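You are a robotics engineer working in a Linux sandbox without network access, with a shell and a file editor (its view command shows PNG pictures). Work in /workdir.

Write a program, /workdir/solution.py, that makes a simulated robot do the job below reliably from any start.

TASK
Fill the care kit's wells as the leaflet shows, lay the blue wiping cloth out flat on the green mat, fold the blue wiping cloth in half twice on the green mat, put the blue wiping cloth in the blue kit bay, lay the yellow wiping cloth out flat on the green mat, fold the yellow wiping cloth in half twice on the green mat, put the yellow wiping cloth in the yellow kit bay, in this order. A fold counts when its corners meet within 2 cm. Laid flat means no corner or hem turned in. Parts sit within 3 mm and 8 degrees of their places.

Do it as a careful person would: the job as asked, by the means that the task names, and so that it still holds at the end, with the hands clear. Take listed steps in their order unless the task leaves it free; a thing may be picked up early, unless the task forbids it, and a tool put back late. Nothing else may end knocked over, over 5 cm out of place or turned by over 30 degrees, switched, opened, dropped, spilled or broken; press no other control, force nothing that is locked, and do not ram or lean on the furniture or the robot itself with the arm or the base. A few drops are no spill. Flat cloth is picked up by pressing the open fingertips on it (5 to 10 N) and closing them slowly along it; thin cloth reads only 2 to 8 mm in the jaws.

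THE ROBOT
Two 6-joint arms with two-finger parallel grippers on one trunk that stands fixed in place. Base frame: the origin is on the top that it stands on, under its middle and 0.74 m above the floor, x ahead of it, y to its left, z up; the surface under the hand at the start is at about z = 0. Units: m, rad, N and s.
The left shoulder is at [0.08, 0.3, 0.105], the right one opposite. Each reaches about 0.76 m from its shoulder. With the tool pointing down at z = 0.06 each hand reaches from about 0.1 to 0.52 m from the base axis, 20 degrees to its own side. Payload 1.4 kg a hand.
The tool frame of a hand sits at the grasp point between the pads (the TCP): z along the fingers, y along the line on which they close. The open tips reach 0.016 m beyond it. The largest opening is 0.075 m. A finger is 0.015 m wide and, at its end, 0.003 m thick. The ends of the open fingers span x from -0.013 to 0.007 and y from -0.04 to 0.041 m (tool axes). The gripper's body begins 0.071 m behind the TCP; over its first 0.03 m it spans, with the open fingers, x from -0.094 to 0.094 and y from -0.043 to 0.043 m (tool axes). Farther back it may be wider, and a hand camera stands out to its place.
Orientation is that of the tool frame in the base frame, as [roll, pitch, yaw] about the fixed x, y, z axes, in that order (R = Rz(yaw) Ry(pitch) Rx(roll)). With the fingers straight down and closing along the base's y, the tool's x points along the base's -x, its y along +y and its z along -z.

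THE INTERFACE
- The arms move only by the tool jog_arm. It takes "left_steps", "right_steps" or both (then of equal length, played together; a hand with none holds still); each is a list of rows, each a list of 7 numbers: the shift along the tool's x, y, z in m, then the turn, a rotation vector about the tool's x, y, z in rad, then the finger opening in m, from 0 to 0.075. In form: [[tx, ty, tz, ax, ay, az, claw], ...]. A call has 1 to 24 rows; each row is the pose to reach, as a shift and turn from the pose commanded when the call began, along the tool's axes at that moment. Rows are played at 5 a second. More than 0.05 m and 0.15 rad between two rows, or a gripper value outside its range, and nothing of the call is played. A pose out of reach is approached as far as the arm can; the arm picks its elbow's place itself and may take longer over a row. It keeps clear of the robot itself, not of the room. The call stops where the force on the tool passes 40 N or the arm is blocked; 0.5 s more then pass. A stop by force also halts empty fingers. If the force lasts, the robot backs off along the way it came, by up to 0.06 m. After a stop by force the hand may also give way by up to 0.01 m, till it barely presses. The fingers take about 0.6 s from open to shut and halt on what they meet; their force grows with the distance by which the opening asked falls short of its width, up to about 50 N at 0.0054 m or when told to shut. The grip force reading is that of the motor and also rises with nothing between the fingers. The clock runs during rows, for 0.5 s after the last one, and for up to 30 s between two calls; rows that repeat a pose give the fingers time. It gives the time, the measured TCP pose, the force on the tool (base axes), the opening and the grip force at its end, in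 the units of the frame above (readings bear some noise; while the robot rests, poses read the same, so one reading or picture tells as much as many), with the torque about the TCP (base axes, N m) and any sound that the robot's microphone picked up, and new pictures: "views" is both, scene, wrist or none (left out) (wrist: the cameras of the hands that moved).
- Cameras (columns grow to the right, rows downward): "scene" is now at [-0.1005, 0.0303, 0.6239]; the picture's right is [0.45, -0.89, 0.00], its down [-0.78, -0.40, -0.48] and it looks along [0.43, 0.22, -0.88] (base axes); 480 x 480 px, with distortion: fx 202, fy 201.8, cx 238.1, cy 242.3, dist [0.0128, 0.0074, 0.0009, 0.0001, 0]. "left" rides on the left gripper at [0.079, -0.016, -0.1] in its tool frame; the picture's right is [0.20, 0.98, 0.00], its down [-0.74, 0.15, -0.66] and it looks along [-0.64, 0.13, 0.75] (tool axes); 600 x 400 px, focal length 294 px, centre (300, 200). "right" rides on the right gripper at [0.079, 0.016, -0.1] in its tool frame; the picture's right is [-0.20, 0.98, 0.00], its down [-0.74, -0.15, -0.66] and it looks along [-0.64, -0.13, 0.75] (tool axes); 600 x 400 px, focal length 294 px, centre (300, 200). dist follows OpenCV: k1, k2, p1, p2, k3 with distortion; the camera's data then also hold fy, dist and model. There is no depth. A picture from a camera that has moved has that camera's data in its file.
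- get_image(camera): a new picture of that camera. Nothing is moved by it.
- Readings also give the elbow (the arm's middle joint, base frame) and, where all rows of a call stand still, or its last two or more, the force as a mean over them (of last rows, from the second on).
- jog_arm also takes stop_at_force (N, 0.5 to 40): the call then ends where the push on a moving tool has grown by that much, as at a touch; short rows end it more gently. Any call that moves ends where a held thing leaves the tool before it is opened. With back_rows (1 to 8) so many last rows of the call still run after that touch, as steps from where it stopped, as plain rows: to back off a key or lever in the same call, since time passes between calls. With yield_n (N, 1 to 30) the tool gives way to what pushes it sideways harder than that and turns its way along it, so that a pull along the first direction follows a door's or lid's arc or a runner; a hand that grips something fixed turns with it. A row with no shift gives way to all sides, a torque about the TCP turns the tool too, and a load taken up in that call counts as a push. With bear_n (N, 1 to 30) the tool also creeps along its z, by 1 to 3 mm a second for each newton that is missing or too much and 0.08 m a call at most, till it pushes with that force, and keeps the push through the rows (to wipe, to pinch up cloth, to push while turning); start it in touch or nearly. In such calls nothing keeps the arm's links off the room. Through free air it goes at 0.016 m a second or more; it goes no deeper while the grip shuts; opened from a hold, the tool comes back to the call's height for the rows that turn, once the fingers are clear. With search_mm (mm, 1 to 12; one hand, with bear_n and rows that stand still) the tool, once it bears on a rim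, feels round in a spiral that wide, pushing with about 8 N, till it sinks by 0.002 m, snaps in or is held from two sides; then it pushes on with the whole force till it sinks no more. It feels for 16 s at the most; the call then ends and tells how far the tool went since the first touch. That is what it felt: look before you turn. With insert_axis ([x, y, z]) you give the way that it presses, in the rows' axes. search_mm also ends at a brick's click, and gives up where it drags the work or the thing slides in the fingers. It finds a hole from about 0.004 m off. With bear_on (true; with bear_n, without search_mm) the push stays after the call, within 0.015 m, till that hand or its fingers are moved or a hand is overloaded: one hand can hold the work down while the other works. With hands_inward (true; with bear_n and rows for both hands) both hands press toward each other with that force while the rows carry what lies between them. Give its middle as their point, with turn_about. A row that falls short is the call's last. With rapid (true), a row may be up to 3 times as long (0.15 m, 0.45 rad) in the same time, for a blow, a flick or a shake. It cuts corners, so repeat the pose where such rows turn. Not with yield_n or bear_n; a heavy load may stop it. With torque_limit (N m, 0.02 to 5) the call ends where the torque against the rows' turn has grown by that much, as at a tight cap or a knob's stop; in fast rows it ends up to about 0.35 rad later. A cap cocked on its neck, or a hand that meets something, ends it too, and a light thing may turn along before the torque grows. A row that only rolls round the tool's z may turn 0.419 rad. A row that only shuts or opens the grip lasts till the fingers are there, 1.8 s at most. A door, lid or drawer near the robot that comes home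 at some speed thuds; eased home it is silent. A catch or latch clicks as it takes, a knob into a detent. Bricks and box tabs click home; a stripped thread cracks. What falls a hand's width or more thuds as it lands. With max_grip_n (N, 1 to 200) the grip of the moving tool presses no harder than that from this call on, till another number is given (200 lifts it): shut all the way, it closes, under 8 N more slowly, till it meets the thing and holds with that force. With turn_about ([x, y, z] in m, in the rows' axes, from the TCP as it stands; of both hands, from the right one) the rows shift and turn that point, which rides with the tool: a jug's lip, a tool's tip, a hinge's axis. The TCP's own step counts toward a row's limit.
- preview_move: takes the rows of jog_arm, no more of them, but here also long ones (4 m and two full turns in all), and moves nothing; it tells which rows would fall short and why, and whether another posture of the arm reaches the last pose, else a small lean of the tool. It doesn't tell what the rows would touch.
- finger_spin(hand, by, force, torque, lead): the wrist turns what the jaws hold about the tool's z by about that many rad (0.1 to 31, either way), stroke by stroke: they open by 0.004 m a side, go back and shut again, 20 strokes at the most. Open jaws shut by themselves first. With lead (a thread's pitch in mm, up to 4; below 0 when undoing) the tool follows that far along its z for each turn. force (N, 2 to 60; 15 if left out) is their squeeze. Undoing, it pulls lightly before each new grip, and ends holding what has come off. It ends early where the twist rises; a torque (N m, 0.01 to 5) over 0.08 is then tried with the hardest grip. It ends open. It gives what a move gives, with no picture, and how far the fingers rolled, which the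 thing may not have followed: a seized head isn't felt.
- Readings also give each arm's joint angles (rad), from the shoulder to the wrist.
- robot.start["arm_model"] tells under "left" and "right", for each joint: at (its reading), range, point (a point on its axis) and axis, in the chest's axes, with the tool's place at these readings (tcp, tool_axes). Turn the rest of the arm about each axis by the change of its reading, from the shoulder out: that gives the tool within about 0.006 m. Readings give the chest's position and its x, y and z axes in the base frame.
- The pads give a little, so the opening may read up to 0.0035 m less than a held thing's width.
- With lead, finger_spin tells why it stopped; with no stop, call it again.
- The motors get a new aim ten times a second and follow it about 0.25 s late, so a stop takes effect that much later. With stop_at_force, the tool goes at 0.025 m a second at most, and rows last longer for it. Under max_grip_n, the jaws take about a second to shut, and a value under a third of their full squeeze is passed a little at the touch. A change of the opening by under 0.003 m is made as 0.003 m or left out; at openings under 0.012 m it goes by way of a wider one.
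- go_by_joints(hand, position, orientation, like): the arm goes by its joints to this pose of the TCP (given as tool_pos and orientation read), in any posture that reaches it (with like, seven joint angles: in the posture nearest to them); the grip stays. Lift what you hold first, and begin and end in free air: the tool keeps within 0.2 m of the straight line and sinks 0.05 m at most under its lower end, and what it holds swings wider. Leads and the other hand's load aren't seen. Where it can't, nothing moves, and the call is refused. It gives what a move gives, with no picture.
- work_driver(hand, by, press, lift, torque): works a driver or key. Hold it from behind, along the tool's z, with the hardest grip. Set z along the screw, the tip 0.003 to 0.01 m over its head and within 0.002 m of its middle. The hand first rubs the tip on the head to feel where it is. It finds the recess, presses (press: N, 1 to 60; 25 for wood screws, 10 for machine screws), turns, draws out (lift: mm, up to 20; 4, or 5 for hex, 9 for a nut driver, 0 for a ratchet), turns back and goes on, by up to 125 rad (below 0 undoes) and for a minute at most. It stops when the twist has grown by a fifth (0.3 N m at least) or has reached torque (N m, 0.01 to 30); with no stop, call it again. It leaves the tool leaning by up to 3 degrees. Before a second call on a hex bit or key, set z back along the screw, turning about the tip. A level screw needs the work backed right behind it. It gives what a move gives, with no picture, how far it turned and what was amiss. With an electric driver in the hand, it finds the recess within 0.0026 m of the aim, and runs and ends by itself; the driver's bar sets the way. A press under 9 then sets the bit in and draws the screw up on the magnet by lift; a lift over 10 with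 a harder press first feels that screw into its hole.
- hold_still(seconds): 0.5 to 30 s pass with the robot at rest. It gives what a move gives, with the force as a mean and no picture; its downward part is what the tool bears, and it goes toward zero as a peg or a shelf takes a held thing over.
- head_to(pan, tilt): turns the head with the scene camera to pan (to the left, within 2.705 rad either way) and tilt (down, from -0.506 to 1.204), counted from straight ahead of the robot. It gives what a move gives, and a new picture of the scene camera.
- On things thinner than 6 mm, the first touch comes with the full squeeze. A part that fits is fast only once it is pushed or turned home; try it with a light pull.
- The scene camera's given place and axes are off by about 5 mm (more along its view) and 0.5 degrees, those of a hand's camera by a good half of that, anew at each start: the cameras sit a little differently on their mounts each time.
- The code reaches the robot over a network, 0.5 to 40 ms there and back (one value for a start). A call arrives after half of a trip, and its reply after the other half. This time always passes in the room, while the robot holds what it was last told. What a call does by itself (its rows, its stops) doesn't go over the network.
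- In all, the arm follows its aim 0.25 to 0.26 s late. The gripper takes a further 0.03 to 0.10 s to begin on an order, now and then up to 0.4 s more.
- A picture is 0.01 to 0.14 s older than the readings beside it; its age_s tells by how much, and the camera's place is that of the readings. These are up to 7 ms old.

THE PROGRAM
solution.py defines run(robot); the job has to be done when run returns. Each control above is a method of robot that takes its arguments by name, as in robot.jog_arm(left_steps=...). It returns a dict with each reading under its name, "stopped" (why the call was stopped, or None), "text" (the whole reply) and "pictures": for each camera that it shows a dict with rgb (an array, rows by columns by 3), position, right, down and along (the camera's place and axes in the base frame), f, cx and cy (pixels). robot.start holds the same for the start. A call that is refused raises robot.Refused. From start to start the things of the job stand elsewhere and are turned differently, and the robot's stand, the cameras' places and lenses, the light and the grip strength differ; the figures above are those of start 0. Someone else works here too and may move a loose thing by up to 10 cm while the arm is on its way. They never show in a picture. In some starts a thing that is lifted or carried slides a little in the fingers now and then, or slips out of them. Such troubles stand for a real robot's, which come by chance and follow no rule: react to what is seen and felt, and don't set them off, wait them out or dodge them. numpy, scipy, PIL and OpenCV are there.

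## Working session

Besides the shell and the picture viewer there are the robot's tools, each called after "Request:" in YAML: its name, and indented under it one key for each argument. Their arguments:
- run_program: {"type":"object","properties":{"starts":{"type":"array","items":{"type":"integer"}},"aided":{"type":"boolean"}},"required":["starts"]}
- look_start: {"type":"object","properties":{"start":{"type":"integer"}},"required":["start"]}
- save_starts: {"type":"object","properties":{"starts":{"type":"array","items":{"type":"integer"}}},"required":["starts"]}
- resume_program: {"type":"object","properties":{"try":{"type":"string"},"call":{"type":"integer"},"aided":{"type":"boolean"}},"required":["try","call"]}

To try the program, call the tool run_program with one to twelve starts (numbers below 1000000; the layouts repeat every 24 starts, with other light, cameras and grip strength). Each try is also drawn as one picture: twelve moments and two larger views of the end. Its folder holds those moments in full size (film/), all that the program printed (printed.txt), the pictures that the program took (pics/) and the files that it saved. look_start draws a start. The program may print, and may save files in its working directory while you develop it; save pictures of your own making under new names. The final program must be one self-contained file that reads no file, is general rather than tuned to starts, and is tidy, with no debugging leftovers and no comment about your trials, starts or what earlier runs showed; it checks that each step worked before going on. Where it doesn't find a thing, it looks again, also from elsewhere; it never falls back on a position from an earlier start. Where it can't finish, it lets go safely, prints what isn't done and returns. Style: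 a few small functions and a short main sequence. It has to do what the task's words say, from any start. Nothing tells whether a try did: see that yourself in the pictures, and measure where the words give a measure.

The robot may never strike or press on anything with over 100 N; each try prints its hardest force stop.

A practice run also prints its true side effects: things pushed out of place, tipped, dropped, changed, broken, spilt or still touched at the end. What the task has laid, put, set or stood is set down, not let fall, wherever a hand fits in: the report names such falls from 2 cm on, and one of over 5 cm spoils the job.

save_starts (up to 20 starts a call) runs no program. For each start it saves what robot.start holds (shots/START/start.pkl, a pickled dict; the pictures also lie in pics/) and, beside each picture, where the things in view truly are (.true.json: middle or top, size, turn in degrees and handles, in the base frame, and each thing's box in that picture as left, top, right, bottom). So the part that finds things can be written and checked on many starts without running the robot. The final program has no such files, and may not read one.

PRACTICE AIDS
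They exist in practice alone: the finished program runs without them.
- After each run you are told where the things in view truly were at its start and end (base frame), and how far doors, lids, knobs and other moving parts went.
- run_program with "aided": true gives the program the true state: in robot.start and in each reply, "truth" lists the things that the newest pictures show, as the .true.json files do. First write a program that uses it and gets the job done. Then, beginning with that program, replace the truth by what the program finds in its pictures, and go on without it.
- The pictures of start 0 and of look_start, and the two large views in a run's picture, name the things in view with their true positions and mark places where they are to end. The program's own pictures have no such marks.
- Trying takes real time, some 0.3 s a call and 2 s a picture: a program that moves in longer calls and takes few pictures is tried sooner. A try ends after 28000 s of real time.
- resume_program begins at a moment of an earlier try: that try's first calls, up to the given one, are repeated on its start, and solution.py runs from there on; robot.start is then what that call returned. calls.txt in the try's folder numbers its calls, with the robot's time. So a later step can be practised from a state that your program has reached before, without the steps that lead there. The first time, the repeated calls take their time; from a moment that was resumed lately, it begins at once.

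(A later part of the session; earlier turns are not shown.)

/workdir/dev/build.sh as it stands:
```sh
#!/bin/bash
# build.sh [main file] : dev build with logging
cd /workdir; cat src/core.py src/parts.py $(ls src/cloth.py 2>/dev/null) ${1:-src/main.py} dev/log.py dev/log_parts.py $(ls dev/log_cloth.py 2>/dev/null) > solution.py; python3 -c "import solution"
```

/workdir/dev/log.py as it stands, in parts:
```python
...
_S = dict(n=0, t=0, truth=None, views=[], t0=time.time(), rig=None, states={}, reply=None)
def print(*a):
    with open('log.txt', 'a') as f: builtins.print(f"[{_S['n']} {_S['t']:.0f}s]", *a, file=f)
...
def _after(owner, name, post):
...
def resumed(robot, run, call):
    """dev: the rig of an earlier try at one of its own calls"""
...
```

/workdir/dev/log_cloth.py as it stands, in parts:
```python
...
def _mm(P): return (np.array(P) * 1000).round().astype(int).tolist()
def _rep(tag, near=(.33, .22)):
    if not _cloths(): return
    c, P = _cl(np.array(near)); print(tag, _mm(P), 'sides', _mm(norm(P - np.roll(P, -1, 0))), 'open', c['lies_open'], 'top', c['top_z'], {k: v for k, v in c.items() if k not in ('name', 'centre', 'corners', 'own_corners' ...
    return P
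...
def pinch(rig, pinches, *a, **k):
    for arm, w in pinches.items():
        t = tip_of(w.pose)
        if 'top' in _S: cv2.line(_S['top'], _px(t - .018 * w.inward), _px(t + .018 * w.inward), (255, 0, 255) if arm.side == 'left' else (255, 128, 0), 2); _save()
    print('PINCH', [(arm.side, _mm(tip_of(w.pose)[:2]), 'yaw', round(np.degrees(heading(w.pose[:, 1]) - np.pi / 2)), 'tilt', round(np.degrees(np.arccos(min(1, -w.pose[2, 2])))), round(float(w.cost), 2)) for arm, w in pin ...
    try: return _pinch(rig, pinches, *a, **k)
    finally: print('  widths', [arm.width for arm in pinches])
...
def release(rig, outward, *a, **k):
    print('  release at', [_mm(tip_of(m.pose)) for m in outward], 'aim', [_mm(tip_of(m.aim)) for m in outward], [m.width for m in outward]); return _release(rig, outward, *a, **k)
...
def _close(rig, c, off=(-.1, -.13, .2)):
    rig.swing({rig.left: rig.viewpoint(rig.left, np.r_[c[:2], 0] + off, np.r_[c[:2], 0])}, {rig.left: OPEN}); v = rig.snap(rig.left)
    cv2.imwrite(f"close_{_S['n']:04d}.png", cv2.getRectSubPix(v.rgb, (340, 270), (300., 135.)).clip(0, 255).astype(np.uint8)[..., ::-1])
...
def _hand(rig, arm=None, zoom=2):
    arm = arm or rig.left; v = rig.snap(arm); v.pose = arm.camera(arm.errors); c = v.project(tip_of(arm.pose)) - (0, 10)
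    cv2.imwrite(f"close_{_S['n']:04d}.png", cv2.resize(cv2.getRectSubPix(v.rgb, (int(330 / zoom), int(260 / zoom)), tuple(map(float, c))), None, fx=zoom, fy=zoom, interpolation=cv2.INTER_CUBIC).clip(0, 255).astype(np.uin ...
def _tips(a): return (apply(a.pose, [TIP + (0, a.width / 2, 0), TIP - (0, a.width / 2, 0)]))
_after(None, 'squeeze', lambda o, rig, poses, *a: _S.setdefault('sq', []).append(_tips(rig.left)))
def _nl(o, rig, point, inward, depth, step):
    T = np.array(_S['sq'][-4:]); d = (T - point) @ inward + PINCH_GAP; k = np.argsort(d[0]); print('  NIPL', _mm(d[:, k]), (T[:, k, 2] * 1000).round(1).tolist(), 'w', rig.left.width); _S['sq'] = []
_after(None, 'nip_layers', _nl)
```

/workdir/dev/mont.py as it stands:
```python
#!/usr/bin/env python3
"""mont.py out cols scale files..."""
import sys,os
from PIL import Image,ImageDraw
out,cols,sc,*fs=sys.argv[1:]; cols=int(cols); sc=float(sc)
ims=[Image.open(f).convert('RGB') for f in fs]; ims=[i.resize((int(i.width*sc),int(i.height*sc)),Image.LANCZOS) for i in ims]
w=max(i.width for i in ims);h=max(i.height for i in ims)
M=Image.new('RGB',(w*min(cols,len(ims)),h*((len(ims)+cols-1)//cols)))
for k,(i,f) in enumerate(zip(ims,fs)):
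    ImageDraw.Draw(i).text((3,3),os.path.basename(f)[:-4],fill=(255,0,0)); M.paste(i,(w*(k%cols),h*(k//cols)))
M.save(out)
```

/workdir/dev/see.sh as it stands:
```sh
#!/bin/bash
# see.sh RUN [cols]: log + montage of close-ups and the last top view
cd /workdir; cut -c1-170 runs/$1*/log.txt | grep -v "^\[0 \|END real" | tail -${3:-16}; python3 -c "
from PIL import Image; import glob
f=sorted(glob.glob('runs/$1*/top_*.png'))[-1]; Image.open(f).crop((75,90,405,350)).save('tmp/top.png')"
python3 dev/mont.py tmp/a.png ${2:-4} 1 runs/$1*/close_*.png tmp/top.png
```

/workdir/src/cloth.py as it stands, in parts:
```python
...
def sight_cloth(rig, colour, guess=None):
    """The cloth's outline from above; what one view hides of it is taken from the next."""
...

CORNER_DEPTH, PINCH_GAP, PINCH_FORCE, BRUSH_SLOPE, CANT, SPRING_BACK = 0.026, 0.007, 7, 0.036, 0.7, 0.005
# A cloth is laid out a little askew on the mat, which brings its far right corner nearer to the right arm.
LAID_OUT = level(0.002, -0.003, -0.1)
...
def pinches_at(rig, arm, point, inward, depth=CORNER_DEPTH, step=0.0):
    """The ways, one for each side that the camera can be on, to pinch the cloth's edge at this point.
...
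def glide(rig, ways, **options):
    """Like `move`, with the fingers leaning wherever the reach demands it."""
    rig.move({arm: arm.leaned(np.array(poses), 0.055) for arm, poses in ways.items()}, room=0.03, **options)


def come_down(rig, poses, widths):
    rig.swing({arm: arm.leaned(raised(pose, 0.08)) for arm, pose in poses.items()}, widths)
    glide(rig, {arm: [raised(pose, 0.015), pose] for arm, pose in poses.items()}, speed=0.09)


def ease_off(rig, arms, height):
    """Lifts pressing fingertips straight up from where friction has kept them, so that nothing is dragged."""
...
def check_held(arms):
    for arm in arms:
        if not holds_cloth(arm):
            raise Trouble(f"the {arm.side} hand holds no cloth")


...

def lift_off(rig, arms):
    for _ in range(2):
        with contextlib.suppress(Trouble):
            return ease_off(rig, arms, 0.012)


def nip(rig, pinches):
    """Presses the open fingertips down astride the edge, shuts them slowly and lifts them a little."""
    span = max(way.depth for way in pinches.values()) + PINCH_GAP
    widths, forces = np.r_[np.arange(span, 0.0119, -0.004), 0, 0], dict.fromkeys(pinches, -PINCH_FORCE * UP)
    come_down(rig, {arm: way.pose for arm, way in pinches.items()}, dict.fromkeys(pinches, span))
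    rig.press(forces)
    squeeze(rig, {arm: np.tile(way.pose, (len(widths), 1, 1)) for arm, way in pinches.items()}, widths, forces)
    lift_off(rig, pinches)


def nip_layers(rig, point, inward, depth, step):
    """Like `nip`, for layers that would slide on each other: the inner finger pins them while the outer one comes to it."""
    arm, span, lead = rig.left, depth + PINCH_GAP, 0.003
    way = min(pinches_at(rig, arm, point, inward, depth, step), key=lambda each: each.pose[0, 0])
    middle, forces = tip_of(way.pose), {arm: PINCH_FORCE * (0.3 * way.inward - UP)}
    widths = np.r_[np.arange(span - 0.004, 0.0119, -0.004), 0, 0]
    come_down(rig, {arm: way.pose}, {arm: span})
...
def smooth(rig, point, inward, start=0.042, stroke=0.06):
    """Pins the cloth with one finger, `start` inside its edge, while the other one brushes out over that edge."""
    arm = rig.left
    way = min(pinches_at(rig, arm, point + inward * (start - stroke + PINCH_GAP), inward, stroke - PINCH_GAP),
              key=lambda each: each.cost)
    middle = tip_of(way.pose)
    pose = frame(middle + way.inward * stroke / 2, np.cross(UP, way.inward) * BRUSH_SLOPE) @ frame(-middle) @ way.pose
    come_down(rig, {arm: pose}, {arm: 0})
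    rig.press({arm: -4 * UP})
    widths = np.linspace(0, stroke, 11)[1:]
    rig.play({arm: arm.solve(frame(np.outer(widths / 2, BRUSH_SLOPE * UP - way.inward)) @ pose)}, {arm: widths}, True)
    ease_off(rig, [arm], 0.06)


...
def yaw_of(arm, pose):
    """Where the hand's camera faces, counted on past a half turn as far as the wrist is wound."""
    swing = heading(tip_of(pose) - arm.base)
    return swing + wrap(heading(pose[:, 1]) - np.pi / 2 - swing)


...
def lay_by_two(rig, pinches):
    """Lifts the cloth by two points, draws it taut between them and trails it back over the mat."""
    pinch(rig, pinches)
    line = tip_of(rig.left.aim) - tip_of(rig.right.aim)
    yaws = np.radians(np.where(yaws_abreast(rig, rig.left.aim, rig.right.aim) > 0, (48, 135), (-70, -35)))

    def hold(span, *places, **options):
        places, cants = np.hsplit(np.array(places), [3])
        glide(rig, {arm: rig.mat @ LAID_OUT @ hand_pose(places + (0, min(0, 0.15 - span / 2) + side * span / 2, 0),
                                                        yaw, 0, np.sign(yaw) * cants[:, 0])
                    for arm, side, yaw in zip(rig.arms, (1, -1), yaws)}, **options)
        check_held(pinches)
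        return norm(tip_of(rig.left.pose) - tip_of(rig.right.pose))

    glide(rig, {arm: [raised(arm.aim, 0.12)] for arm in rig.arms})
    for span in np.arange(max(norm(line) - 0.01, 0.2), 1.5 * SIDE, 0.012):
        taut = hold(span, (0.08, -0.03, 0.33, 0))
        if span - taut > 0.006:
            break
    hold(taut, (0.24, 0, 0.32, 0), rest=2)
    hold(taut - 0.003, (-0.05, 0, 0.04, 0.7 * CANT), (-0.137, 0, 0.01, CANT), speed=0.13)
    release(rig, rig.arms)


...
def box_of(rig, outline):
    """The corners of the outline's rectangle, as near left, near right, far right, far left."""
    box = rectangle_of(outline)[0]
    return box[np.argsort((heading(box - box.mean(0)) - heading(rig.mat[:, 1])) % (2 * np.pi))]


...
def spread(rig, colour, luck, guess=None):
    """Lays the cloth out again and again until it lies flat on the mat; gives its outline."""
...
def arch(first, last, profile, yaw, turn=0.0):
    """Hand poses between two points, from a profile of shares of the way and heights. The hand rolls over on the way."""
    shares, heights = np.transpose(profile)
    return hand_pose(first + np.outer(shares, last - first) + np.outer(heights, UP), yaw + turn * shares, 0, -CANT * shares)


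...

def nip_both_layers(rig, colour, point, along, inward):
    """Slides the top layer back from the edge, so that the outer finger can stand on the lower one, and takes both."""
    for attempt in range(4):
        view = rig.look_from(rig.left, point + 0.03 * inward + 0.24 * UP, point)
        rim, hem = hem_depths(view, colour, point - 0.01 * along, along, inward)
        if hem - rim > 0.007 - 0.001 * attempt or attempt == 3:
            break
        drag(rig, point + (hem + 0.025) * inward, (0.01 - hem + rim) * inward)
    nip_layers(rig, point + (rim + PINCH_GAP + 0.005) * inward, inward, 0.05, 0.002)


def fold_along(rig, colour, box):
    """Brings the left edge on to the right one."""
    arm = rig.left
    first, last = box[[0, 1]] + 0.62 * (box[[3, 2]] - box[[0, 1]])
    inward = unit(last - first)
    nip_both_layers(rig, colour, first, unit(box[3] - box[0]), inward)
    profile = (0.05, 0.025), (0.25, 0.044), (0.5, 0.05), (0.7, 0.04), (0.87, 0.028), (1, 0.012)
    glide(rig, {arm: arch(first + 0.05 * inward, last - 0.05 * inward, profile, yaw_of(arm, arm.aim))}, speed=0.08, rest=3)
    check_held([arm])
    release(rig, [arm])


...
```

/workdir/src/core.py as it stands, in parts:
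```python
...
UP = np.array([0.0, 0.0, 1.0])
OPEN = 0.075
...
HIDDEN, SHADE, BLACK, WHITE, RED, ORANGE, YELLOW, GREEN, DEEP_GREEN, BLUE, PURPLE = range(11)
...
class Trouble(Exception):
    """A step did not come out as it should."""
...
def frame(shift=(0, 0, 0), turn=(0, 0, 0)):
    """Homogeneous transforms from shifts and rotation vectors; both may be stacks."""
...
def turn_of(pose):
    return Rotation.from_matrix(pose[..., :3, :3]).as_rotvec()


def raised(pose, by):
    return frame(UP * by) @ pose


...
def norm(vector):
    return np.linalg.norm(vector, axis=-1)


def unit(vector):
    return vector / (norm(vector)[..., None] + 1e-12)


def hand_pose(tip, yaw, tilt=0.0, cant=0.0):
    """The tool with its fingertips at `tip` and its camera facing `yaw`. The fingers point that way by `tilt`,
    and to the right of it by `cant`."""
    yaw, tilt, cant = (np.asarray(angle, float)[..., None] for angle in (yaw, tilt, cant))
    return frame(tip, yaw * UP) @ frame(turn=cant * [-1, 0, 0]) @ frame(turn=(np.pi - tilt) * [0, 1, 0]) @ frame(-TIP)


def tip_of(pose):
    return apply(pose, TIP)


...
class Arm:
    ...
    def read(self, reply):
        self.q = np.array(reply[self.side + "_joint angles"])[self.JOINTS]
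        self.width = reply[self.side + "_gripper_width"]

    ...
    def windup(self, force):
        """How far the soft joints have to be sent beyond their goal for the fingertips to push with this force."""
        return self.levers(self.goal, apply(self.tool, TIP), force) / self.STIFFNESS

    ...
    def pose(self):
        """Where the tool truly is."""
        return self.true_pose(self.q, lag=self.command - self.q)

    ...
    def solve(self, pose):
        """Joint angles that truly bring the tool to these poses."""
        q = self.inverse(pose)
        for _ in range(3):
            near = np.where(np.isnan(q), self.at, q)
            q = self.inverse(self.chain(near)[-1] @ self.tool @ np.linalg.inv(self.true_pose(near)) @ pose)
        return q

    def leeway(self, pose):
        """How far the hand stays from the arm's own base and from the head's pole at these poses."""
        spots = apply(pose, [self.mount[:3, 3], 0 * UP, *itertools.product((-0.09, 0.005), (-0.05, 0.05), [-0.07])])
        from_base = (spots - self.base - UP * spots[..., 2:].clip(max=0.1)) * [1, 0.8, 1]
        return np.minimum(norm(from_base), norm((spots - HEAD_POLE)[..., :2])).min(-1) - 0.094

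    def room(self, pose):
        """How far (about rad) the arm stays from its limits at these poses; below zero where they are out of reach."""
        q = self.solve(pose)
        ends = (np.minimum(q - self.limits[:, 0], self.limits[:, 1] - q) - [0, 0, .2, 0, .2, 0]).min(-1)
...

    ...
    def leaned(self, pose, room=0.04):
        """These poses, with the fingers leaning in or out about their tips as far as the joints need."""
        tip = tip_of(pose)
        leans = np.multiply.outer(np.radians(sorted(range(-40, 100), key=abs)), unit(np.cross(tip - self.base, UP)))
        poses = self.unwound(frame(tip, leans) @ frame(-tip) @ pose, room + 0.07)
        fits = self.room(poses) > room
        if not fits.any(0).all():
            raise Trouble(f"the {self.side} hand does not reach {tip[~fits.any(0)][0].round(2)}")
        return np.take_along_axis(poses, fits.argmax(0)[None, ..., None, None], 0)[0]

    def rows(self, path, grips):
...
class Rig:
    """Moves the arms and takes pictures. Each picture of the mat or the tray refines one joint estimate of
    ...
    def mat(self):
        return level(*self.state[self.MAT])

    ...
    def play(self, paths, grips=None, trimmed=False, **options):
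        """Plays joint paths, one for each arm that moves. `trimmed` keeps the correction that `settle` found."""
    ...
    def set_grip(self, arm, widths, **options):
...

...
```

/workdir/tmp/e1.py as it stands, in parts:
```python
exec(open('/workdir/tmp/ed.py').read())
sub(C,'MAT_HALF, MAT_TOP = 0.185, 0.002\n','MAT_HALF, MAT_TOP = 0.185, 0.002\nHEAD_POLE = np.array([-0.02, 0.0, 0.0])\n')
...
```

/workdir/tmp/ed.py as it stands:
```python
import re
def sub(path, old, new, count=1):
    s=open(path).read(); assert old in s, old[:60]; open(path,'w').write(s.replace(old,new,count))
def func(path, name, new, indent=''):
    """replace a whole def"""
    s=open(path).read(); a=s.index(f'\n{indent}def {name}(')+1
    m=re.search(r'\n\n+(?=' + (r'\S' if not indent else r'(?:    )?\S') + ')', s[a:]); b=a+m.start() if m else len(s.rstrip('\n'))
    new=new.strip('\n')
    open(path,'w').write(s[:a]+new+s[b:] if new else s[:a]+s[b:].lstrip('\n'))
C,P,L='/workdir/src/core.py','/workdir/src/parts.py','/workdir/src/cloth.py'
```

View /workdir/tmp/a.png

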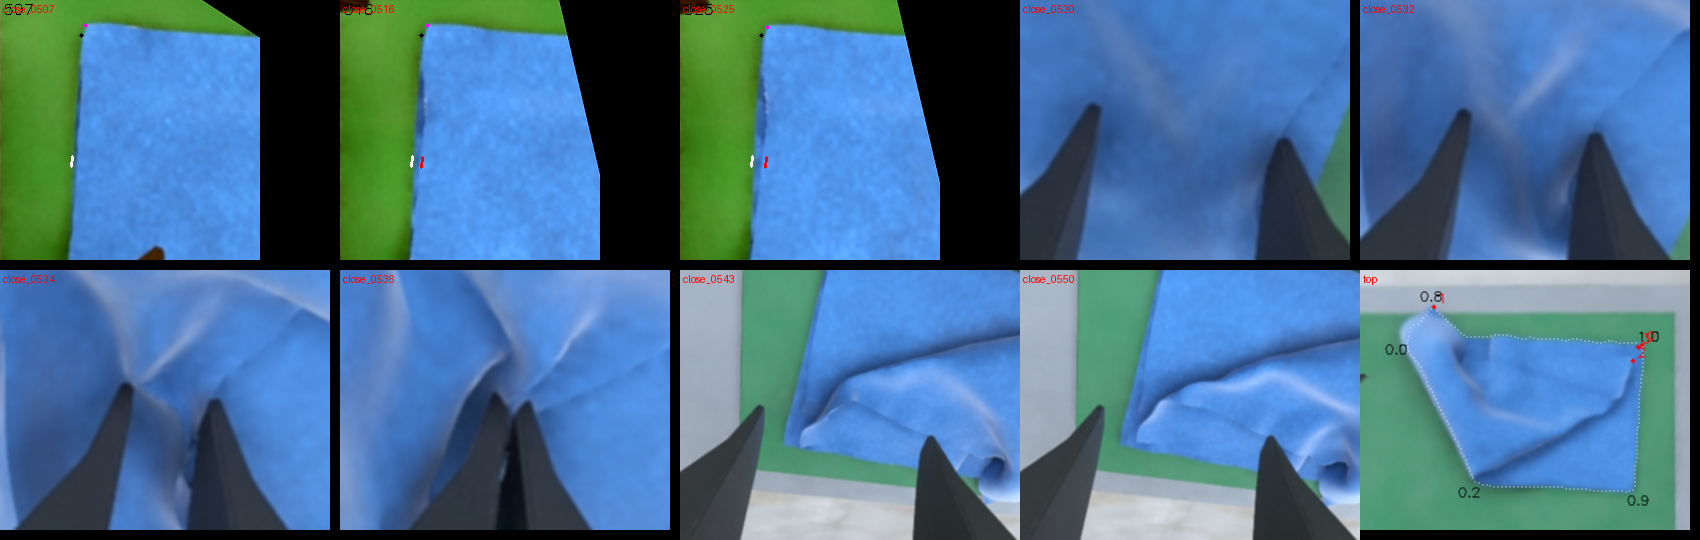

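```bash
cd /workdir && cat > dev/m_g4.py <<'E'


def run(robot):
    rig = resumed(robot, '056_start9', 505); arm = rig.left; colour = BLUE
    box = np.c_[np.array([[356, 409], [339, 107], [483, 104], [504, 391]]) / 1000, [.004] * 4]
    inward = [unit(unit(box[[i - 1, i - 3]] - box[i]).sum(0)) for i in (3, 2)]
    pinches = {a: min(pinches_at(rig, a, box[i], w), key=lambda p: p.cost) for a, i, w in zip(rig.arms, (3, 2), inward)}
    lay_by_two(rig, pinches)
    o = spread(rig, colour, np.random.default_rng(1), rig.mat[:3, 3])
E
dev/build.sh dev/m_g4.py && N=060 FROM=f python3 dev/dry.py 040_start9 | tail -8
```

```text
[505 0s] PINCH [('left', [497, 385], 'yaw', -231, 'tilt', 1, 0.0), ('right', [477, 111], 'yaw', 42, 'tilt', 28, 0.17)]
[510 9s]   nip [('left', 0.003), ('right', 0.003)]
[510 9s]   widths [0.003, 0.003]
[526 25s] Traceback run:1481 > run:1423 > lay_by_two:1245 > hold:1233 > glide:1070 > leaned:233 Trouble('the right hand does not reach [ 0.17 -0.03  0.01]')
[526 25s] END real 1 cpu 2 pics 0
```

```bash
cd /workdir && cat > dev/arms.py <<'E'
exec(open('/workdir/dev/off.py').read())
_st=pickle.load(open('/workdir/shots/1/start.pkl','rb'))
class _R: start=_st
rig=Rig(_R); rig.state[rig.MAT]=.335,.25,0; rig.state[rig.TRAY]=.315,.555,0
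E
cat > tmp/t.py <<'E'
exec(open('/workdir/dev/arms.py').read())
for arm,side in zip(rig.arms,(1,-1)):
  for span in (.2,.27,.34,.4):
    out=[]
    for yaw in (-130,-110,-90,-70,-50,-35,20,35,48,70,90,110,135):
        p=rig.mat@LAID_OUT@hand_pose(np.array([[-.137,min(0,.15-span/2)+side*span/2,.01]]),np.radians(yaw),0,np.sign(yaw)*CANT)
        try: q=arm.leaned(p,.055); out.append(f'{yaw}:{np.degrees(norm(turn_of(np.linalg.inv(p)@q)))[0]:.0f}({arm.leeway(p)[0]*1000:.0f})')
        except Trouble: out.append(f'{yaw}:X')
    print(arm.side,span,*out)
E
python3 tmp/t.py
```

```text
left 0.2 -130:95(-36) -110:64(-60) -90:37(-43) -70:33(-26) -50:32(-24) -35:28(-45) 20:1(4) 35:12(-16) 48:17(-30) 70:17(-33) 90:29(-19) 110:34(-28) 135:X
left 0.27 -130:42(-9) -110:77(-38) -90:40(-40) -70:19(-8) -50:21(-12) -35:18(-20) 20:0(30) 35:0(8) 48:8(-7) 70:12(-20) 90:7(-8) 110:21(-11) 135:21(-7)
left 0.34 -130:36(2) -110:80(-27) -90:46(-34) -70:18(-8) -50:14(-4) -35:12(-9) 20:0(41) 35:0(19) 48:2(3) 70:9(-12) 90:5(-3) 110:12(-2) 135:14(1)
left 0.4 -130:36(2) -110:80(-27) -90:46(-34) -70:18(-8) -50:14(-4) -35:12(-9) 20:0(41) 35:0(19) 48:2(3) 70:9(-12) 90:5(-3) 110:12(-2) 135:14(1)
right 0.2 -130:30(83) -110:41(58) -90:63(43) -70:46(57) -50:18(79) -35:0(78) 20:36(157) 35:33(126) 48:29(100) 70:17(65) 90:1(52) 110:0(65) 135:0(78)
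right 0.27 -130:25(60) -110:38(29) -90:63(22) -70:46(45) -50:18(55) -35:0(59) 20:31(124) 35:28(93) 48:23(68) 70:10(36) 90:0(31) 110:0(52) 135:0(58)
right 0.34 -130:20(14) -110:37(-7) -90:72(6) -70:47(29) -50:17(29) -35:0(31) 20:23(75) 35:19(45) 48:14(22) 70:X 90:0(13) 110:0(26) 135:0(15)
right 0.4 -130:X -110:X -90:X -70:54(9) -50:22(13) -35:6(0) 20:15(28) 35:X 48:X 70:X 90:0(9) 110:0(15) 135:X
```

```bash
cd /workdir && python3 - <<'E'
exec(open('/workdir/tmp/ed.py').read())
sub(C,'''        fits = self.room(poses) > room
        if not fits.any(0).all():
            raise Trouble(f"the {self.side} hand does not reach {tip[~fits.any(0)][0].round(2)}")
        return np.take_along_axis(poses, fits.argmax(0)[None, ..., None, None], 0)[0]
''','''        rooms = self.room(poses).clip(max=room)
        if (beyond := rooms.max(0) < -0.1).any():
            raise Trouble(f"the {self.side} hand does not reach {tip[beyond][0].round(2)}")
        return np.take_along_axis(poses, (rooms - 0.03 * norm(leans)).argmax(0)[None, ..., None, None], 0)[0]
''')
sub(L,'(48, 135), (-70, -35)','(32, 135), (-70, -35)')
sub(L,'min(0, 0.15 - span / 2) + side * span / 2','np.clip(0.15 - span / 2, -0.02, 0) + side * span / 2')
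E
dev/build.sh dev/m_g4.py && N=060 FROM=f python3 dev/dry.py 040_start9 | tail -4
```

```text
[510 9s]   widths [0.003, 0.003]
[527 30s]   release at [[220, 459, 10], [176, 23, 10]] aim [[219, 459, 10], [176, 23, 10]] [0.003, 0.003]
[534 39s] END real 2 cpu 2 pics 2
```

```bash
cd /workdir && python3 - <<'E'
exec(open('/workdir/tmp/ed.py').read())
sub(L,'np.clip(0.15 - span / 2, -0.02, 0) + side * span / 2','min(0, 0.15 - span / 2) + side * span / 2')
sub(L,'hold(taut - 0.003, ','hold(min(taut - 0.003, 0.35), ')
E
dev/build.sh dev/m_g4.py && N=060 FROM=f python3 dev/dry.py 040_start9 | tail -3
```

```text
[527 30s]   release at [[215, 410, 10], [180, 62, 10]] aim [[215, 410, 10], [180, 62, 10]] [0.003, 0.003]
[534 39s] END real 2 cpu 2 pics 2
```

Request:
resume_program:
  try: "056_start9"
  call: 505
  aided: true

```text
start 9: the program ran to its end; ended at 1127 s after 174 calls; force stops 0; side effects: none; picture: runs/060_start9/film.png
truly, at the start (base frame, m): cleaner bottle middle [0.241, 0.387, 0.057], turned 71.0 degrees; defoamer bottle middle [0.204, 0.201, 0.045], turned 67.0 degrees; test strip tube middle [0.341, 0.293, 0.039], turned 94.0 degrees; grease pot middle [0.396, 0.358, 0.024], turned 66.0 degrees; drain stopper middle [0.383, 0.237, 0.022], turned 88.0 degrees; fuse case middle [0.238, 0.317, 0.025], turned 95.0 degrees; hand brush middle [0.386, 0.116, 0.024], turned 90.0 degrees; wiping cloth middle [0.378, -0.049, 0.019], its own corners [[0.423, -0.158, 0.024], [0.366, -0.081, 0.001], [0.276, 0.072, 0.003], [0.41, -0.138, 0.039]], 25% lying open; green mat top [0.335, 0.25, 0.002], turned 90.0 degrees; blue kit bay top [0.412, 0.555, 0.004], turned 90.0 degrees; wiping cloth middle [0.166, -0.065, 0.016],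 its own corners [[0.281, -0.098, 0.003], [0.185, -0.076, 0.001], [0.16, 0.085, 0.011], [0.046, -0.073, 0.003]], 30% lying open; yellow kit bay top [0.218, 0.555, 0.004], turned 90.0 degrees; care kit tray middle [0.315, 0.597, 0.012], turned 90.0 degrees
truly, at the end (base frame, m): defoamer bottle middle [0.21, 0.696, 0.047], turned 87.0 degrees; test strip tube middle [0.262, 0.696, 0.041], turned 124.0 degrees; grease pot middle [0.321, 0.696, 0.026], turned 86.0 degrees; drain stopper middle [0.386, 0.696, 0.024], turned 128.0 degrees; fuse case middle [0.44, 0.696, 0.027], turned 90.0 degrees; hand brush middle [0.487, 0.697, 0.026], turned 90.0 degrees; wiping cloth middle [0.336, 0.244, 0.004], its own corners [[0.176, 0.115, 0.012], [0.214, 0.391, 0.017], [0.493, 0.375, 0.003], [0.469, 0.087, 0.003]], 100% lying open; green mat top [0.335, 0.25, 0.002], turned 90.0 degrees; blue kit bay top [0.412, 0.555, 0.004], turned 90.0 degrees; wiping cloth middle [0.165, -0.067, 0.016], its own corners [[0.281, -0.096, 0.005], [0.184, -0.076, 0.001], [0.16, 0.084, 0.003], [0.044, -0.073, 0.004]], 30% lying open; yellow kit bay top [0.218, 0.555, 0.004], turned 90.0 degrees
```

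```bash
cd /workdir && cut -c1-190 runs/060_start9/log.txt | tail -40; python3 dev/mont.py tmp/a.png 3 1 runs/060_start9/top_*.png
```

```text
[551 873s]   nip [('left', 0.0017), ('right', 0.0025)]
[551 873s]   widths [0.0017, 0.0025]
[556 888s]   release at [[210, 383, 6], [189, 142, 14]] aim [[212, 381, 10], [188, 140, 10]] [0.0017, 0.0027]
[567 901s] SIGHT v 9 area 0.91 stray 29.6 [[206, 134], [458, 99], [494, 399], [191, 402]] [255, 302, 302, 269]
[567 901s]   truth [[173, 126, 14], [204, 389, 11], [483, 390, 12], [452, 104, 3]] sides [265, 279, 288, 280] open 0.9 top 0.023 
[567 901s] PINCH [('left', [482, 387], 'yaw', -226, 'tilt', 8, 0.01), ('right', [445, 113], 'yaw', 37, 'tilt', 25, 0.13)]
[572 918s]   nip [('left', 0.0015), ('right', 0.0017)]
[572 918s]   widths [0.0015, 0.0017]
[578 931s]   release at [[210, 391, 9], [194, 135, 17]] aim [[213, 392, 10], [187, 130, 10]] [0.0015, 0.0017]
[589 944s] SIGHT v 13 area 0.95 stray 21.2 [[209, 114], [484, 95], [498, 390], [222, 408]] [276, 295, 277, 294]
[589 944s]   truth [[478, 96, 10], [490, 383, 3], [215, 393, 3], [194, 127, 14]] sides [287, 275, 267, 286] open 0.92 top 0.018 
[589 944s] PINCH [('left', [489, 374], 'yaw', -245, 'tilt', 1, 0.0), ('right', [478, 105], 'yaw', 46, 'tilt', 28, 0.17)]
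[594 961s]   nip [('left', 0.0017), ('right', 0.0019)]
[594 961s]   widths [0.0017, 0.0019]
[600 974s]   release at [[211, 384, 10], [187, 142, 14]] aim [[212, 387, 10], [187, 134, 10]] [0.0017, 0.0019]
[611 987s] SIGHT v 17 area 1.0 stray 15.4 [[195, 119], [483, 111], [488, 408], [188, 414]] [288, 297, 300, 295]
[611 987s]   truth [[182, 125, 5], [205, 396, 15], [486, 402, 5], [476, 117, 3]] sides [272, 281, 285, 294] open 0.97 top 0.016 
[611 987s] PINCH [('left', [481, 396], 'yaw', -237, 'tilt', 1, 0.0), ('right', [474, 127], 'yaw', 57, 'tilt', 31, 0.2)]
[616 999s]   nip [('left', 0.0015), ('right', 0.0019)]
[616 999s]   widths [0.0015, 0.0019]
[622 1012s]   release at [[214, 389, 7], [187, 133, 14]] aim [[213, 391, 10], [187, 131, 10]] [0.0013, 0.0017]
[629 1022s] SIGHT v 19 area 1.02 stray 10.7 [[182, 109], [481, 83], [507, 381], [209, 402]] [300, 299, 298, 295]
[629 1022s]   truth [[477, 86, 6], [499, 375, 3], [209, 399, 11], [193, 119, 11]] sides [289, 291, 280, 286] open 1.0 top 0.013 
[634 1033s]   SMOOTH [182, 109] () {}
[639 1042s]   SMOOTH [507, 381] () {}
[643 1048s] SIGHT v 21 area 1.01 stray 10.8 [[184, 109], [482, 83], [505, 381], [205, 402]] [299, 299, 301, 294]
[643 1048s]   truth [[477, 86, 6], [495, 376, 3], [209, 399, 11], [186, 113, 12]] sides [291, 287, 287, 292] open 0.99 top 0.013 
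[648 1060s]   SMOOTH [505, 381] () {}
[652 1065s] SIGHT v 23 area 1.01 stray 17.7 [[184, 109], [482, 83], [505, 382], [206, 401]] [299, 300, 300, 293]
[652 1065s]   truth [[477, 86, 6], [489, 373, 3], [209, 399, 11], [186, 113, 12]] sides [287, 281, 287, 292] open 0.98 top 0.016 
[652 1065s] PINCH [('left', [484, 364], 'yaw', -234, 'tilt', 1, 0.0), ('right', [471, 93], 'yaw', 39, 'tilt', 25, 0.13)]
[657 1087s]   nip [('left', 0.0019), ('right', 0.0019)]
[657 1087s]   widths [0.0019, 0.0019]
[663 1100s]   release at [[212, 390, 9], [189, 136, 17]] aim [[213, 390, 10], [187, 132, 10]] [0.0019, 0.0017]
[670 1110s] SIGHT v 25 area 1.01 stray 10.1 [[178, 110], [473, 83], [498, 380], [202, 406]] [297, 299, 296, 297]
[670 1110s]   truth [[175, 115, 12], [213, 391, 17], [493, 376, 3], [468, 87, 3]] sides [279, 281, 289, 294] open 1.0 top 0.017 
[675 1121s]   SMOOTH [498, 380] () {}
[679 1127s] SIGHT v 27 area 1.01 stray 9.6 [[179, 110], [474, 83], [496, 380], [198, 406]] [296, 298, 300, 297]
[679 1127s]   truth [[175, 115, 12], [213, 391, 17], [492, 376, 3], [468, 87, 3]] sides [279, 280, 289, 294] open 1.0 top 0.017 
[679 1127s] END real 891 cpu 19 pics 28
```

View /workdir/tmp/a.png

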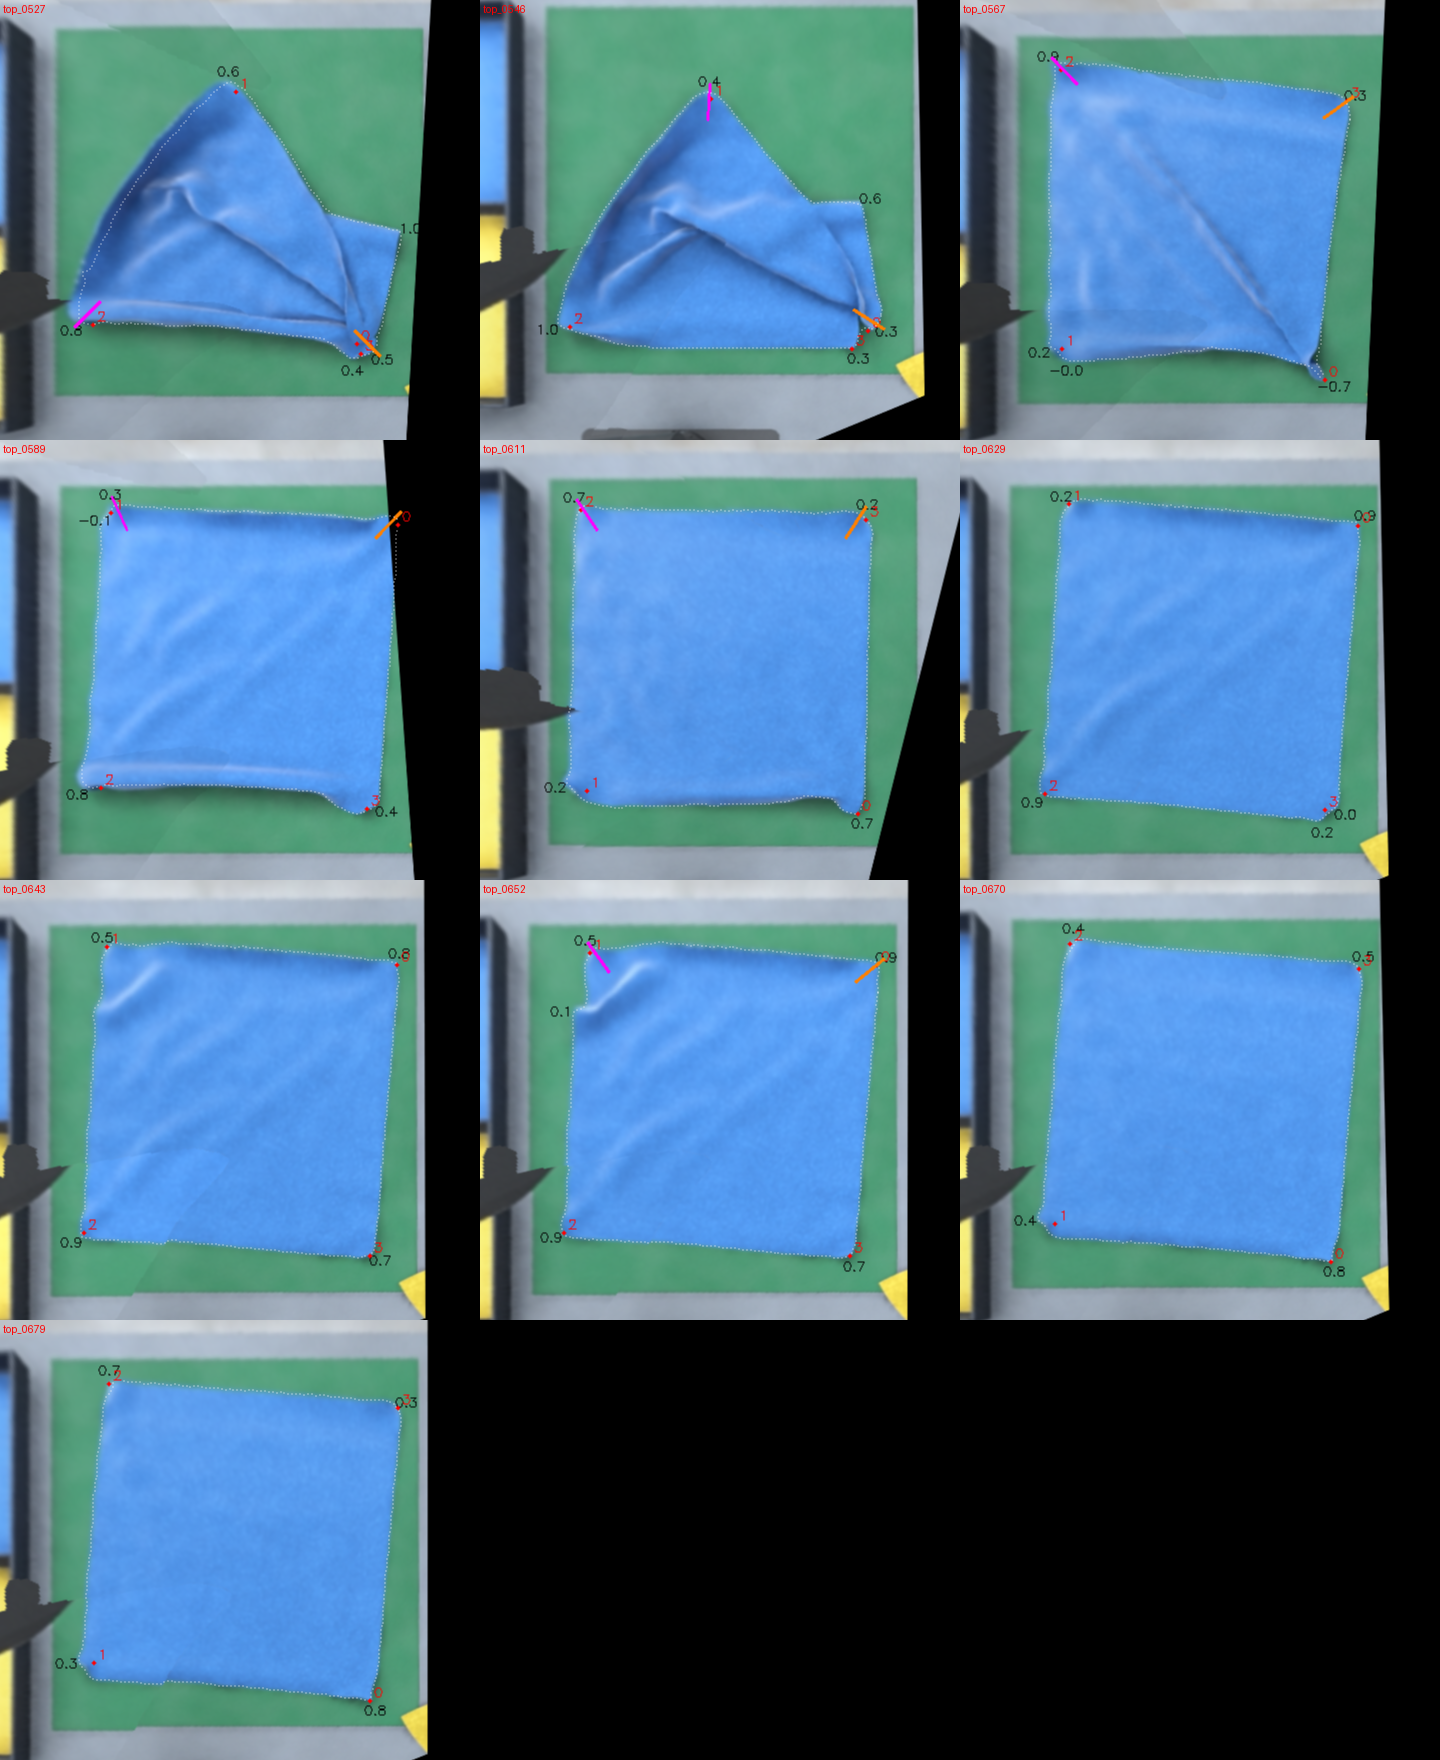

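```bash
cd /workdir && python3 - <<'E'
exec(open('/workdir/tmp/ed.py').read())
func(L,'squeeze','''
def scrape(rig, poses, widths, force):
    """Takes the pressing jaws through these widths while the hands go through these poses."""
    grips = dict.fromkeys(poses, widths)
    for _ in range(3):
        try:
            return rig.play({arm: arm.solve(way) for arm, way in poses.items()}, grips, trimmed=True)
        except Trouble:  # The robot stops if the rising cloth touches the pads and leaves them again.
            grips = {arm: widths.clip(max=arm.width) for arm in poses}
            with contextlib.suppress(Trouble):
                rig.press(poses, force)


def scrape_one_finger(rig, way, widths, steps, force):
    """Presses the left hand's inner finger down and keeps it in place, while the other one comes or goes.

    At each of the jaws' `widths`, the inner fingertip is higher than the outer one by one of the `steps`."""
    arm, middle, span = rig.left, tip_of(way.pose), way.depth + PINCH_GAP
    tips = middle + np.outer(span - widths, way.inward / 2) + np.outer(np.abs(steps), UP / 2)
    cants = np.outer(steps / widths.clip(0.014) - way.step / span, np.cross(way.inward, UP))
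    poses, onward = frame(tips, cants) @ frame(-middle) @ way.pose, unit(tips[-1] - tips[0])
    force, lead = force * (0.3 * onward - UP), 0.003 * onward
    come_down(rig, {arm: poses[0]}, {arm: widths[0]})
    rig.press([arm], force)
    for stage in np.array_split(np.arange(1, len(widths)), (len(widths) - 1) // 3):
        scrape(rig, {arm: frame(lead) @ poses[stage]}, widths[stage], force)
        lead += (tips[stage[-1]] - tip_of(arm.pose)) * [1, 1, 0]
''')
func(L,'nip','''
def nip(rig, pinches):
    """Presses the open fingertips down astride the edge, shuts them slowly and lifts them a little."""
    span = max(way.depth for way in pinches.values()) + PINCH_GAP
    widths = np.r_[np.arange(span, 0.0119, -0.004), 0, 0]
    if any(way.step for way in pinches.values()):
        way = pinches[rig.left]
        scrape_one_finger(rig, way, widths, np.full(len(widths), way.step), PINCH_FORCE)
    else:
        come_down(rig, {arm: way.pose for arm, way in pinches.items()}, dict.fromkeys(pinches, span))
        rig.press(pinches, -PINCH_FORCE * UP)
        scrape(rig, {arm: np.array([way.pose] * len(widths)) for arm, way in pinches.items()}, widths, -PINCH_FORCE * UP)
    for _ in range(2):
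        with contextlib.suppress(Trouble):
            return ease_off(rig, pinches, 0.012)
''')
func(L,'lift_off',''); func(L,'nip_layers',''); func(L,'nip_both_layers','')
func(L,'smooth','''
def smooth(rig, point, inward, start=0.045):
    """Pins the cloth with one finger, `start` inside its edge, while the other one brushes out over that edge."""
    widths = np.linspace(0, min(start + 0.014, OPEN), 13)
    ways = pinches_at(rig, rig.left, point + inward * (start - widths[-1] + PINCH_GAP), inward, widths[-1] - PINCH_GAP)
    scrape_one_finger(rig, min(ways, key=lambda way: way.cost), widths, -BRUSH_SLOPE * widths, 4)
    ease_off(rig, [rig.left], 0.06)
''')
func(C,'press','''
    def press(self, arms, force):
        """Has the fingertips push with this force from where they are, until the next move that is not `trimmed`."""
        goals = {arm: arm.goal for arm in arms}
        self.play({arm: arm.goal + [arm.windup(force * UP / 2), arm.windup(force)] for arm in arms})
        for arm, goal in goals.items():
            arm.goal = goal
''','    ')
sub(L,'rig.press({arm: -4 * UP})','rig.press([arm], -3 * UP)')
sub(L,'0.026, 0.007, 7, 0.036,','0.026, 0.007, 7, 0.03,')
func(L,'fold_along','''
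def raise_flap(rig, point, inward):
    """Pinches the hem up at this point and leaves it standing, so that a finger can get under it later."""
    arm = rig.left
    pinch(rig, {arm: min(pinches_at(rig, arm, point, inward, 0.03, 0.001), key=lambda way: way.cost)})
    rig.set_grip(arm, [0.016, 0.016])
    glide(rig, {arm: [raised(arm.aim, 0.05)]}, speed=0.08)


def fold_along(rig, colour, box):
    """Brings the left edge on to the right one."""
    arm = rig.left
    first, last = box[[0, 1]] + 0.62 * (box[[3, 2]] - box[[0, 1]])
    inward = unit(last - first)
    pinch(rig, {arm: min(pinches_at(rig, arm, first, inward, 0.034, 0.002), key=lambda way: way.pose[0, 0])})
    profile = (0.05, 0.025), (0.25, 0.044), (0.5, 0.05), (0.7, 0.04), (0.87, 0.028), (1, 0.012)
    glide(rig, {arm: arch(first + 0.032 * inward, last - 0.034 * inward, profile, yaw_of(arm, arm.aim))}, speed=0.08, rest=3)
    check_held([arm])
    release(rig, [arm])
''')
s=open('/workdir/dev/log_cloth.py').read()
s=s[:s.index("_after(None, 'squeeze'")]+'''_after(None, 'scrape', lambda o, rig, poses, *a: _S.setdefault('sq', []).append(_tips(rig.left)))
_after(None, 'come_down', lambda *a: _S.update(sq=[]))
def _nl(o, rig, way, *a):
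    T = np.array(_S['sq']); d = (T - way.point) @ way.inward - way.depth; k = np.argsort(d[0]); print('  ONE', _mm(way.point[:2]), 'inner off', _mm(d[:, k[1]]), 'z out/in', (T[:, k, 2] * 1000).round(1).tolist(), 'w', rig.left.width)
_after(None, 'scrape_one_finger', _nl)
'''
open('/workdir/dev/log_cloth.py','w').write(s)
E
cat > dev/m_g5.py <<'E'


def run(robot):
    rig = resumed(robot, '060_start9', 679); arm = rig.left; colour = BLUE
    box = np.c_[np.array([[198, 406], [179, 110], [474, 83], [496, 380]]) / 1000, [.004] * 4]
    for i in (0, 1, 3):
        smooth(rig, box[i], unit(box.mean(0) - box[i])); _hand(rig, zoom=1); _rep('smoothed')
    o = sight_cloth(rig, colour, box.mean(0)); box = box_of(rig, o)
    p = box[0] + .81 * (box[3] - box[0]); _after(None, 'nip', lambda *a: _hand(rig))
    raise_flap(rig, p, unit(box[2] - box[3])); _close(rig, p, (-.02, .13, .2)); _rep('flap')
    o = sight_cloth(rig, colour, box.mean(0))
E
dev/build.sh dev/m_g5.py && N=061 FROM=f python3 dev/dry.py 040_start9 | tail -6
```

```text
[715 46s]   ONE [443, 385] inner off [16, 2] z out/in [[-15.0, -12.9], [-14.2, -13.8]] w 0.003
[716 47s]   nip [('left', 0.003)]
[717 47s]   widths [0.003]
[721 54s] flap [[262, -129, 2], [184, -70, 1], [156, 62, 30], [42, -69, 6]] sides [97, 138, 175, 227] open 0.31 top 0.053 
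[725 57s] END real 1 cpu 2 pics 9
```

Request:
resume_program:
  try: "060_start9"
  call: 679
  aided: true

```text
start 9: the program ran to its end; ended at 1195 s after 58 calls; force stops 0; side effects: none; picture: runs/061_start9/film.png
truly, at the start (base frame, m): cleaner bottle middle [0.241, 0.387, 0.057], turned 71.0 degrees; defoamer bottle middle [0.204, 0.201, 0.045], turned 67.0 degrees; test strip tube middle [0.341, 0.293, 0.039], turned 94.0 degrees; grease pot middle [0.396, 0.358, 0.024], turned 66.0 degrees; drain stopper middle [0.383, 0.237, 0.022], turned 88.0 degrees; fuse case middle [0.238, 0.317, 0.025], turned 95.0 degrees; hand brush middle [0.386, 0.116, 0.024], turned 90.0 degrees; wiping cloth middle [0.378, -0.049, 0.019], its own corners [[0.423, -0.158, 0.024], [0.366, -0.081, 0.001], [0.276, 0.072, 0.003], [0.41, -0.138, 0.039]], 25% lying open; green mat top [0.335, 0.25, 0.002], turned 90.0 degrees; blue kit bay top [0.412, 0.555, 0.004], turned 90.0 degrees; wiping cloth middle [0.166, -0.065, 0.016], its own corners [[0.281, -0.098, 0.003], [0.185, -0.076, 0.001], [0.16, 0.085, 0.011], [0.046, -0.073, 0.003]], 30% lying open; yellow kit bay top [0.218, 0.555, 0.004], turned 90.0 degrees; care kit tray middle [0.315, 0.597, 0.012], turned 90.0 degrees
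truly, at the end (base frame, m): grease pot middle [0.321, 0.696, 0.026], turned 86.0 degrees; drain stopper middle [0.386, 0.696, 0.024], turned 128.0 degrees; fuse case middle [0.44, 0.696, 0.027], turned 90.0 degrees; hand brush middle [0.487, 0.697, 0.026], turned 90.0 degrees; wiping cloth middle [0.309, 0.278, 0.004], its own corners [[0.149, 0.149, 0.003], [0.187, 0.428, 0.014], [0.463, 0.41, 0.003], [0.442, 0.12, 0.003]], 98% lying open; green mat top [0.335, 0.25, 0.002], turned 90.0 degrees; blue kit bay top [0.412, 0.555, 0.004], turned 90.0 degrees; wiping cloth middle [0.165, -0.067, 0.016], its own corners [[0.281, -0.096, 0.005], [0.184, -0.076, 0.001], [0.16, 0.084, 0.003], [0.044, -0.073, 0.004]], 30% lying open; yellow kit bay top [0.218, 0.555, 0.004], turned 90.0 degrees; care kit tray middle [0.315, 0.597, 0.012], turned 90.0 degrees
```

```bash
cd /workdir && dev/see.sh 061 3 70 | grep -v "REPLY"
```

```text
[686 1137s]   ONE [193, 411] inner off [6, 5, -8, 1] z out/in [[2.9, 3.2], [3.2, 4.3], [3.3, 3.6], [3.3, 3.8]] w 0.0586
[687 1138s]   SMOOTH [198, 406] () {}
[688 1138s] smoothed [[148, 151, 9], [182, 428, 14], [465, 405, 3], [441, 118, 3]] sides [279, 284, 288, 295] open 0.99 top 0.014 
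[695 1149s]   ONE [174, 105] inner off [-4, -2, 0, 1] z out/in [[4.3, 3.7], [5.3, 3.6], [6.3, 3.8], [6.8, 3.3]] w 0.0588
[696 1151s]   SMOOTH [179, 110] () {}
[697 1151s] smoothed [[148, 149, 3], [182, 427, 14], [465, 405, 3], [441, 118, 3]] sides [280, 284, 288, 295] open 0.99 top 0.014 
[704 1160s]   ONE [501, 385] inner off [0, 2, 3, 1] z out/in [[3.5, 3.3], [3.0, 2.6], [2.1, 2.0], [2.1, 2.3]] w 0.0588
[705 1162s]   SMOOTH [496, 380] () {}
[706 1162s] smoothed [[148, 149, 3], [182, 427, 14], [465, 405, 3], [441, 118, 3]] sides [280, 284, 288, 295] open 0.99 top 0.014 
[722 1177s] SIGHT v 10 area 1.0 stray 8.3 [[153, 145], [447, 113], [469, 409], [176, 441]] [295, 297, 294, 297]
[722 1177s]   truth [[148, 149, 3], [182, 427, 14], [465, 405, 3], [441, 118, 3]] sides [280, 284, 288, 295] open 0.99 top 0.014 
[722 1177s] PINCH [('left', [412, 404], 'yaw', -4, 'tilt', 2, 0.0)]
[727 1186s]   ONE [413, 415] inner off [-2, -1] z out/in [[1.6, 2.6], [1.9, 2.1]] w 0.0027
[728 1187s]   nip [('left', 0.0027)]
[729 1187s]   widths [0.0027]
[733 1192s] flap [[148, 149, 3], [186, 428, 14], [462, 410, 3], [441, 120, 3]] sides [282, 277, 291, 294] open 0.98 top 0.017 
[737 1195s] SIGHT v 14 area 0.99 stray 12.2 [[149, 146], [446, 112], [465, 403], [181, 441]] [300, 292, 287, 297]
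[737 1195s]   truth [[148, 149, 3], [186, 428, 14], [462, 410, 3], [441, 120, 3]] sides [282, 277, 291, 294] open 0.98 top 0.017 
```

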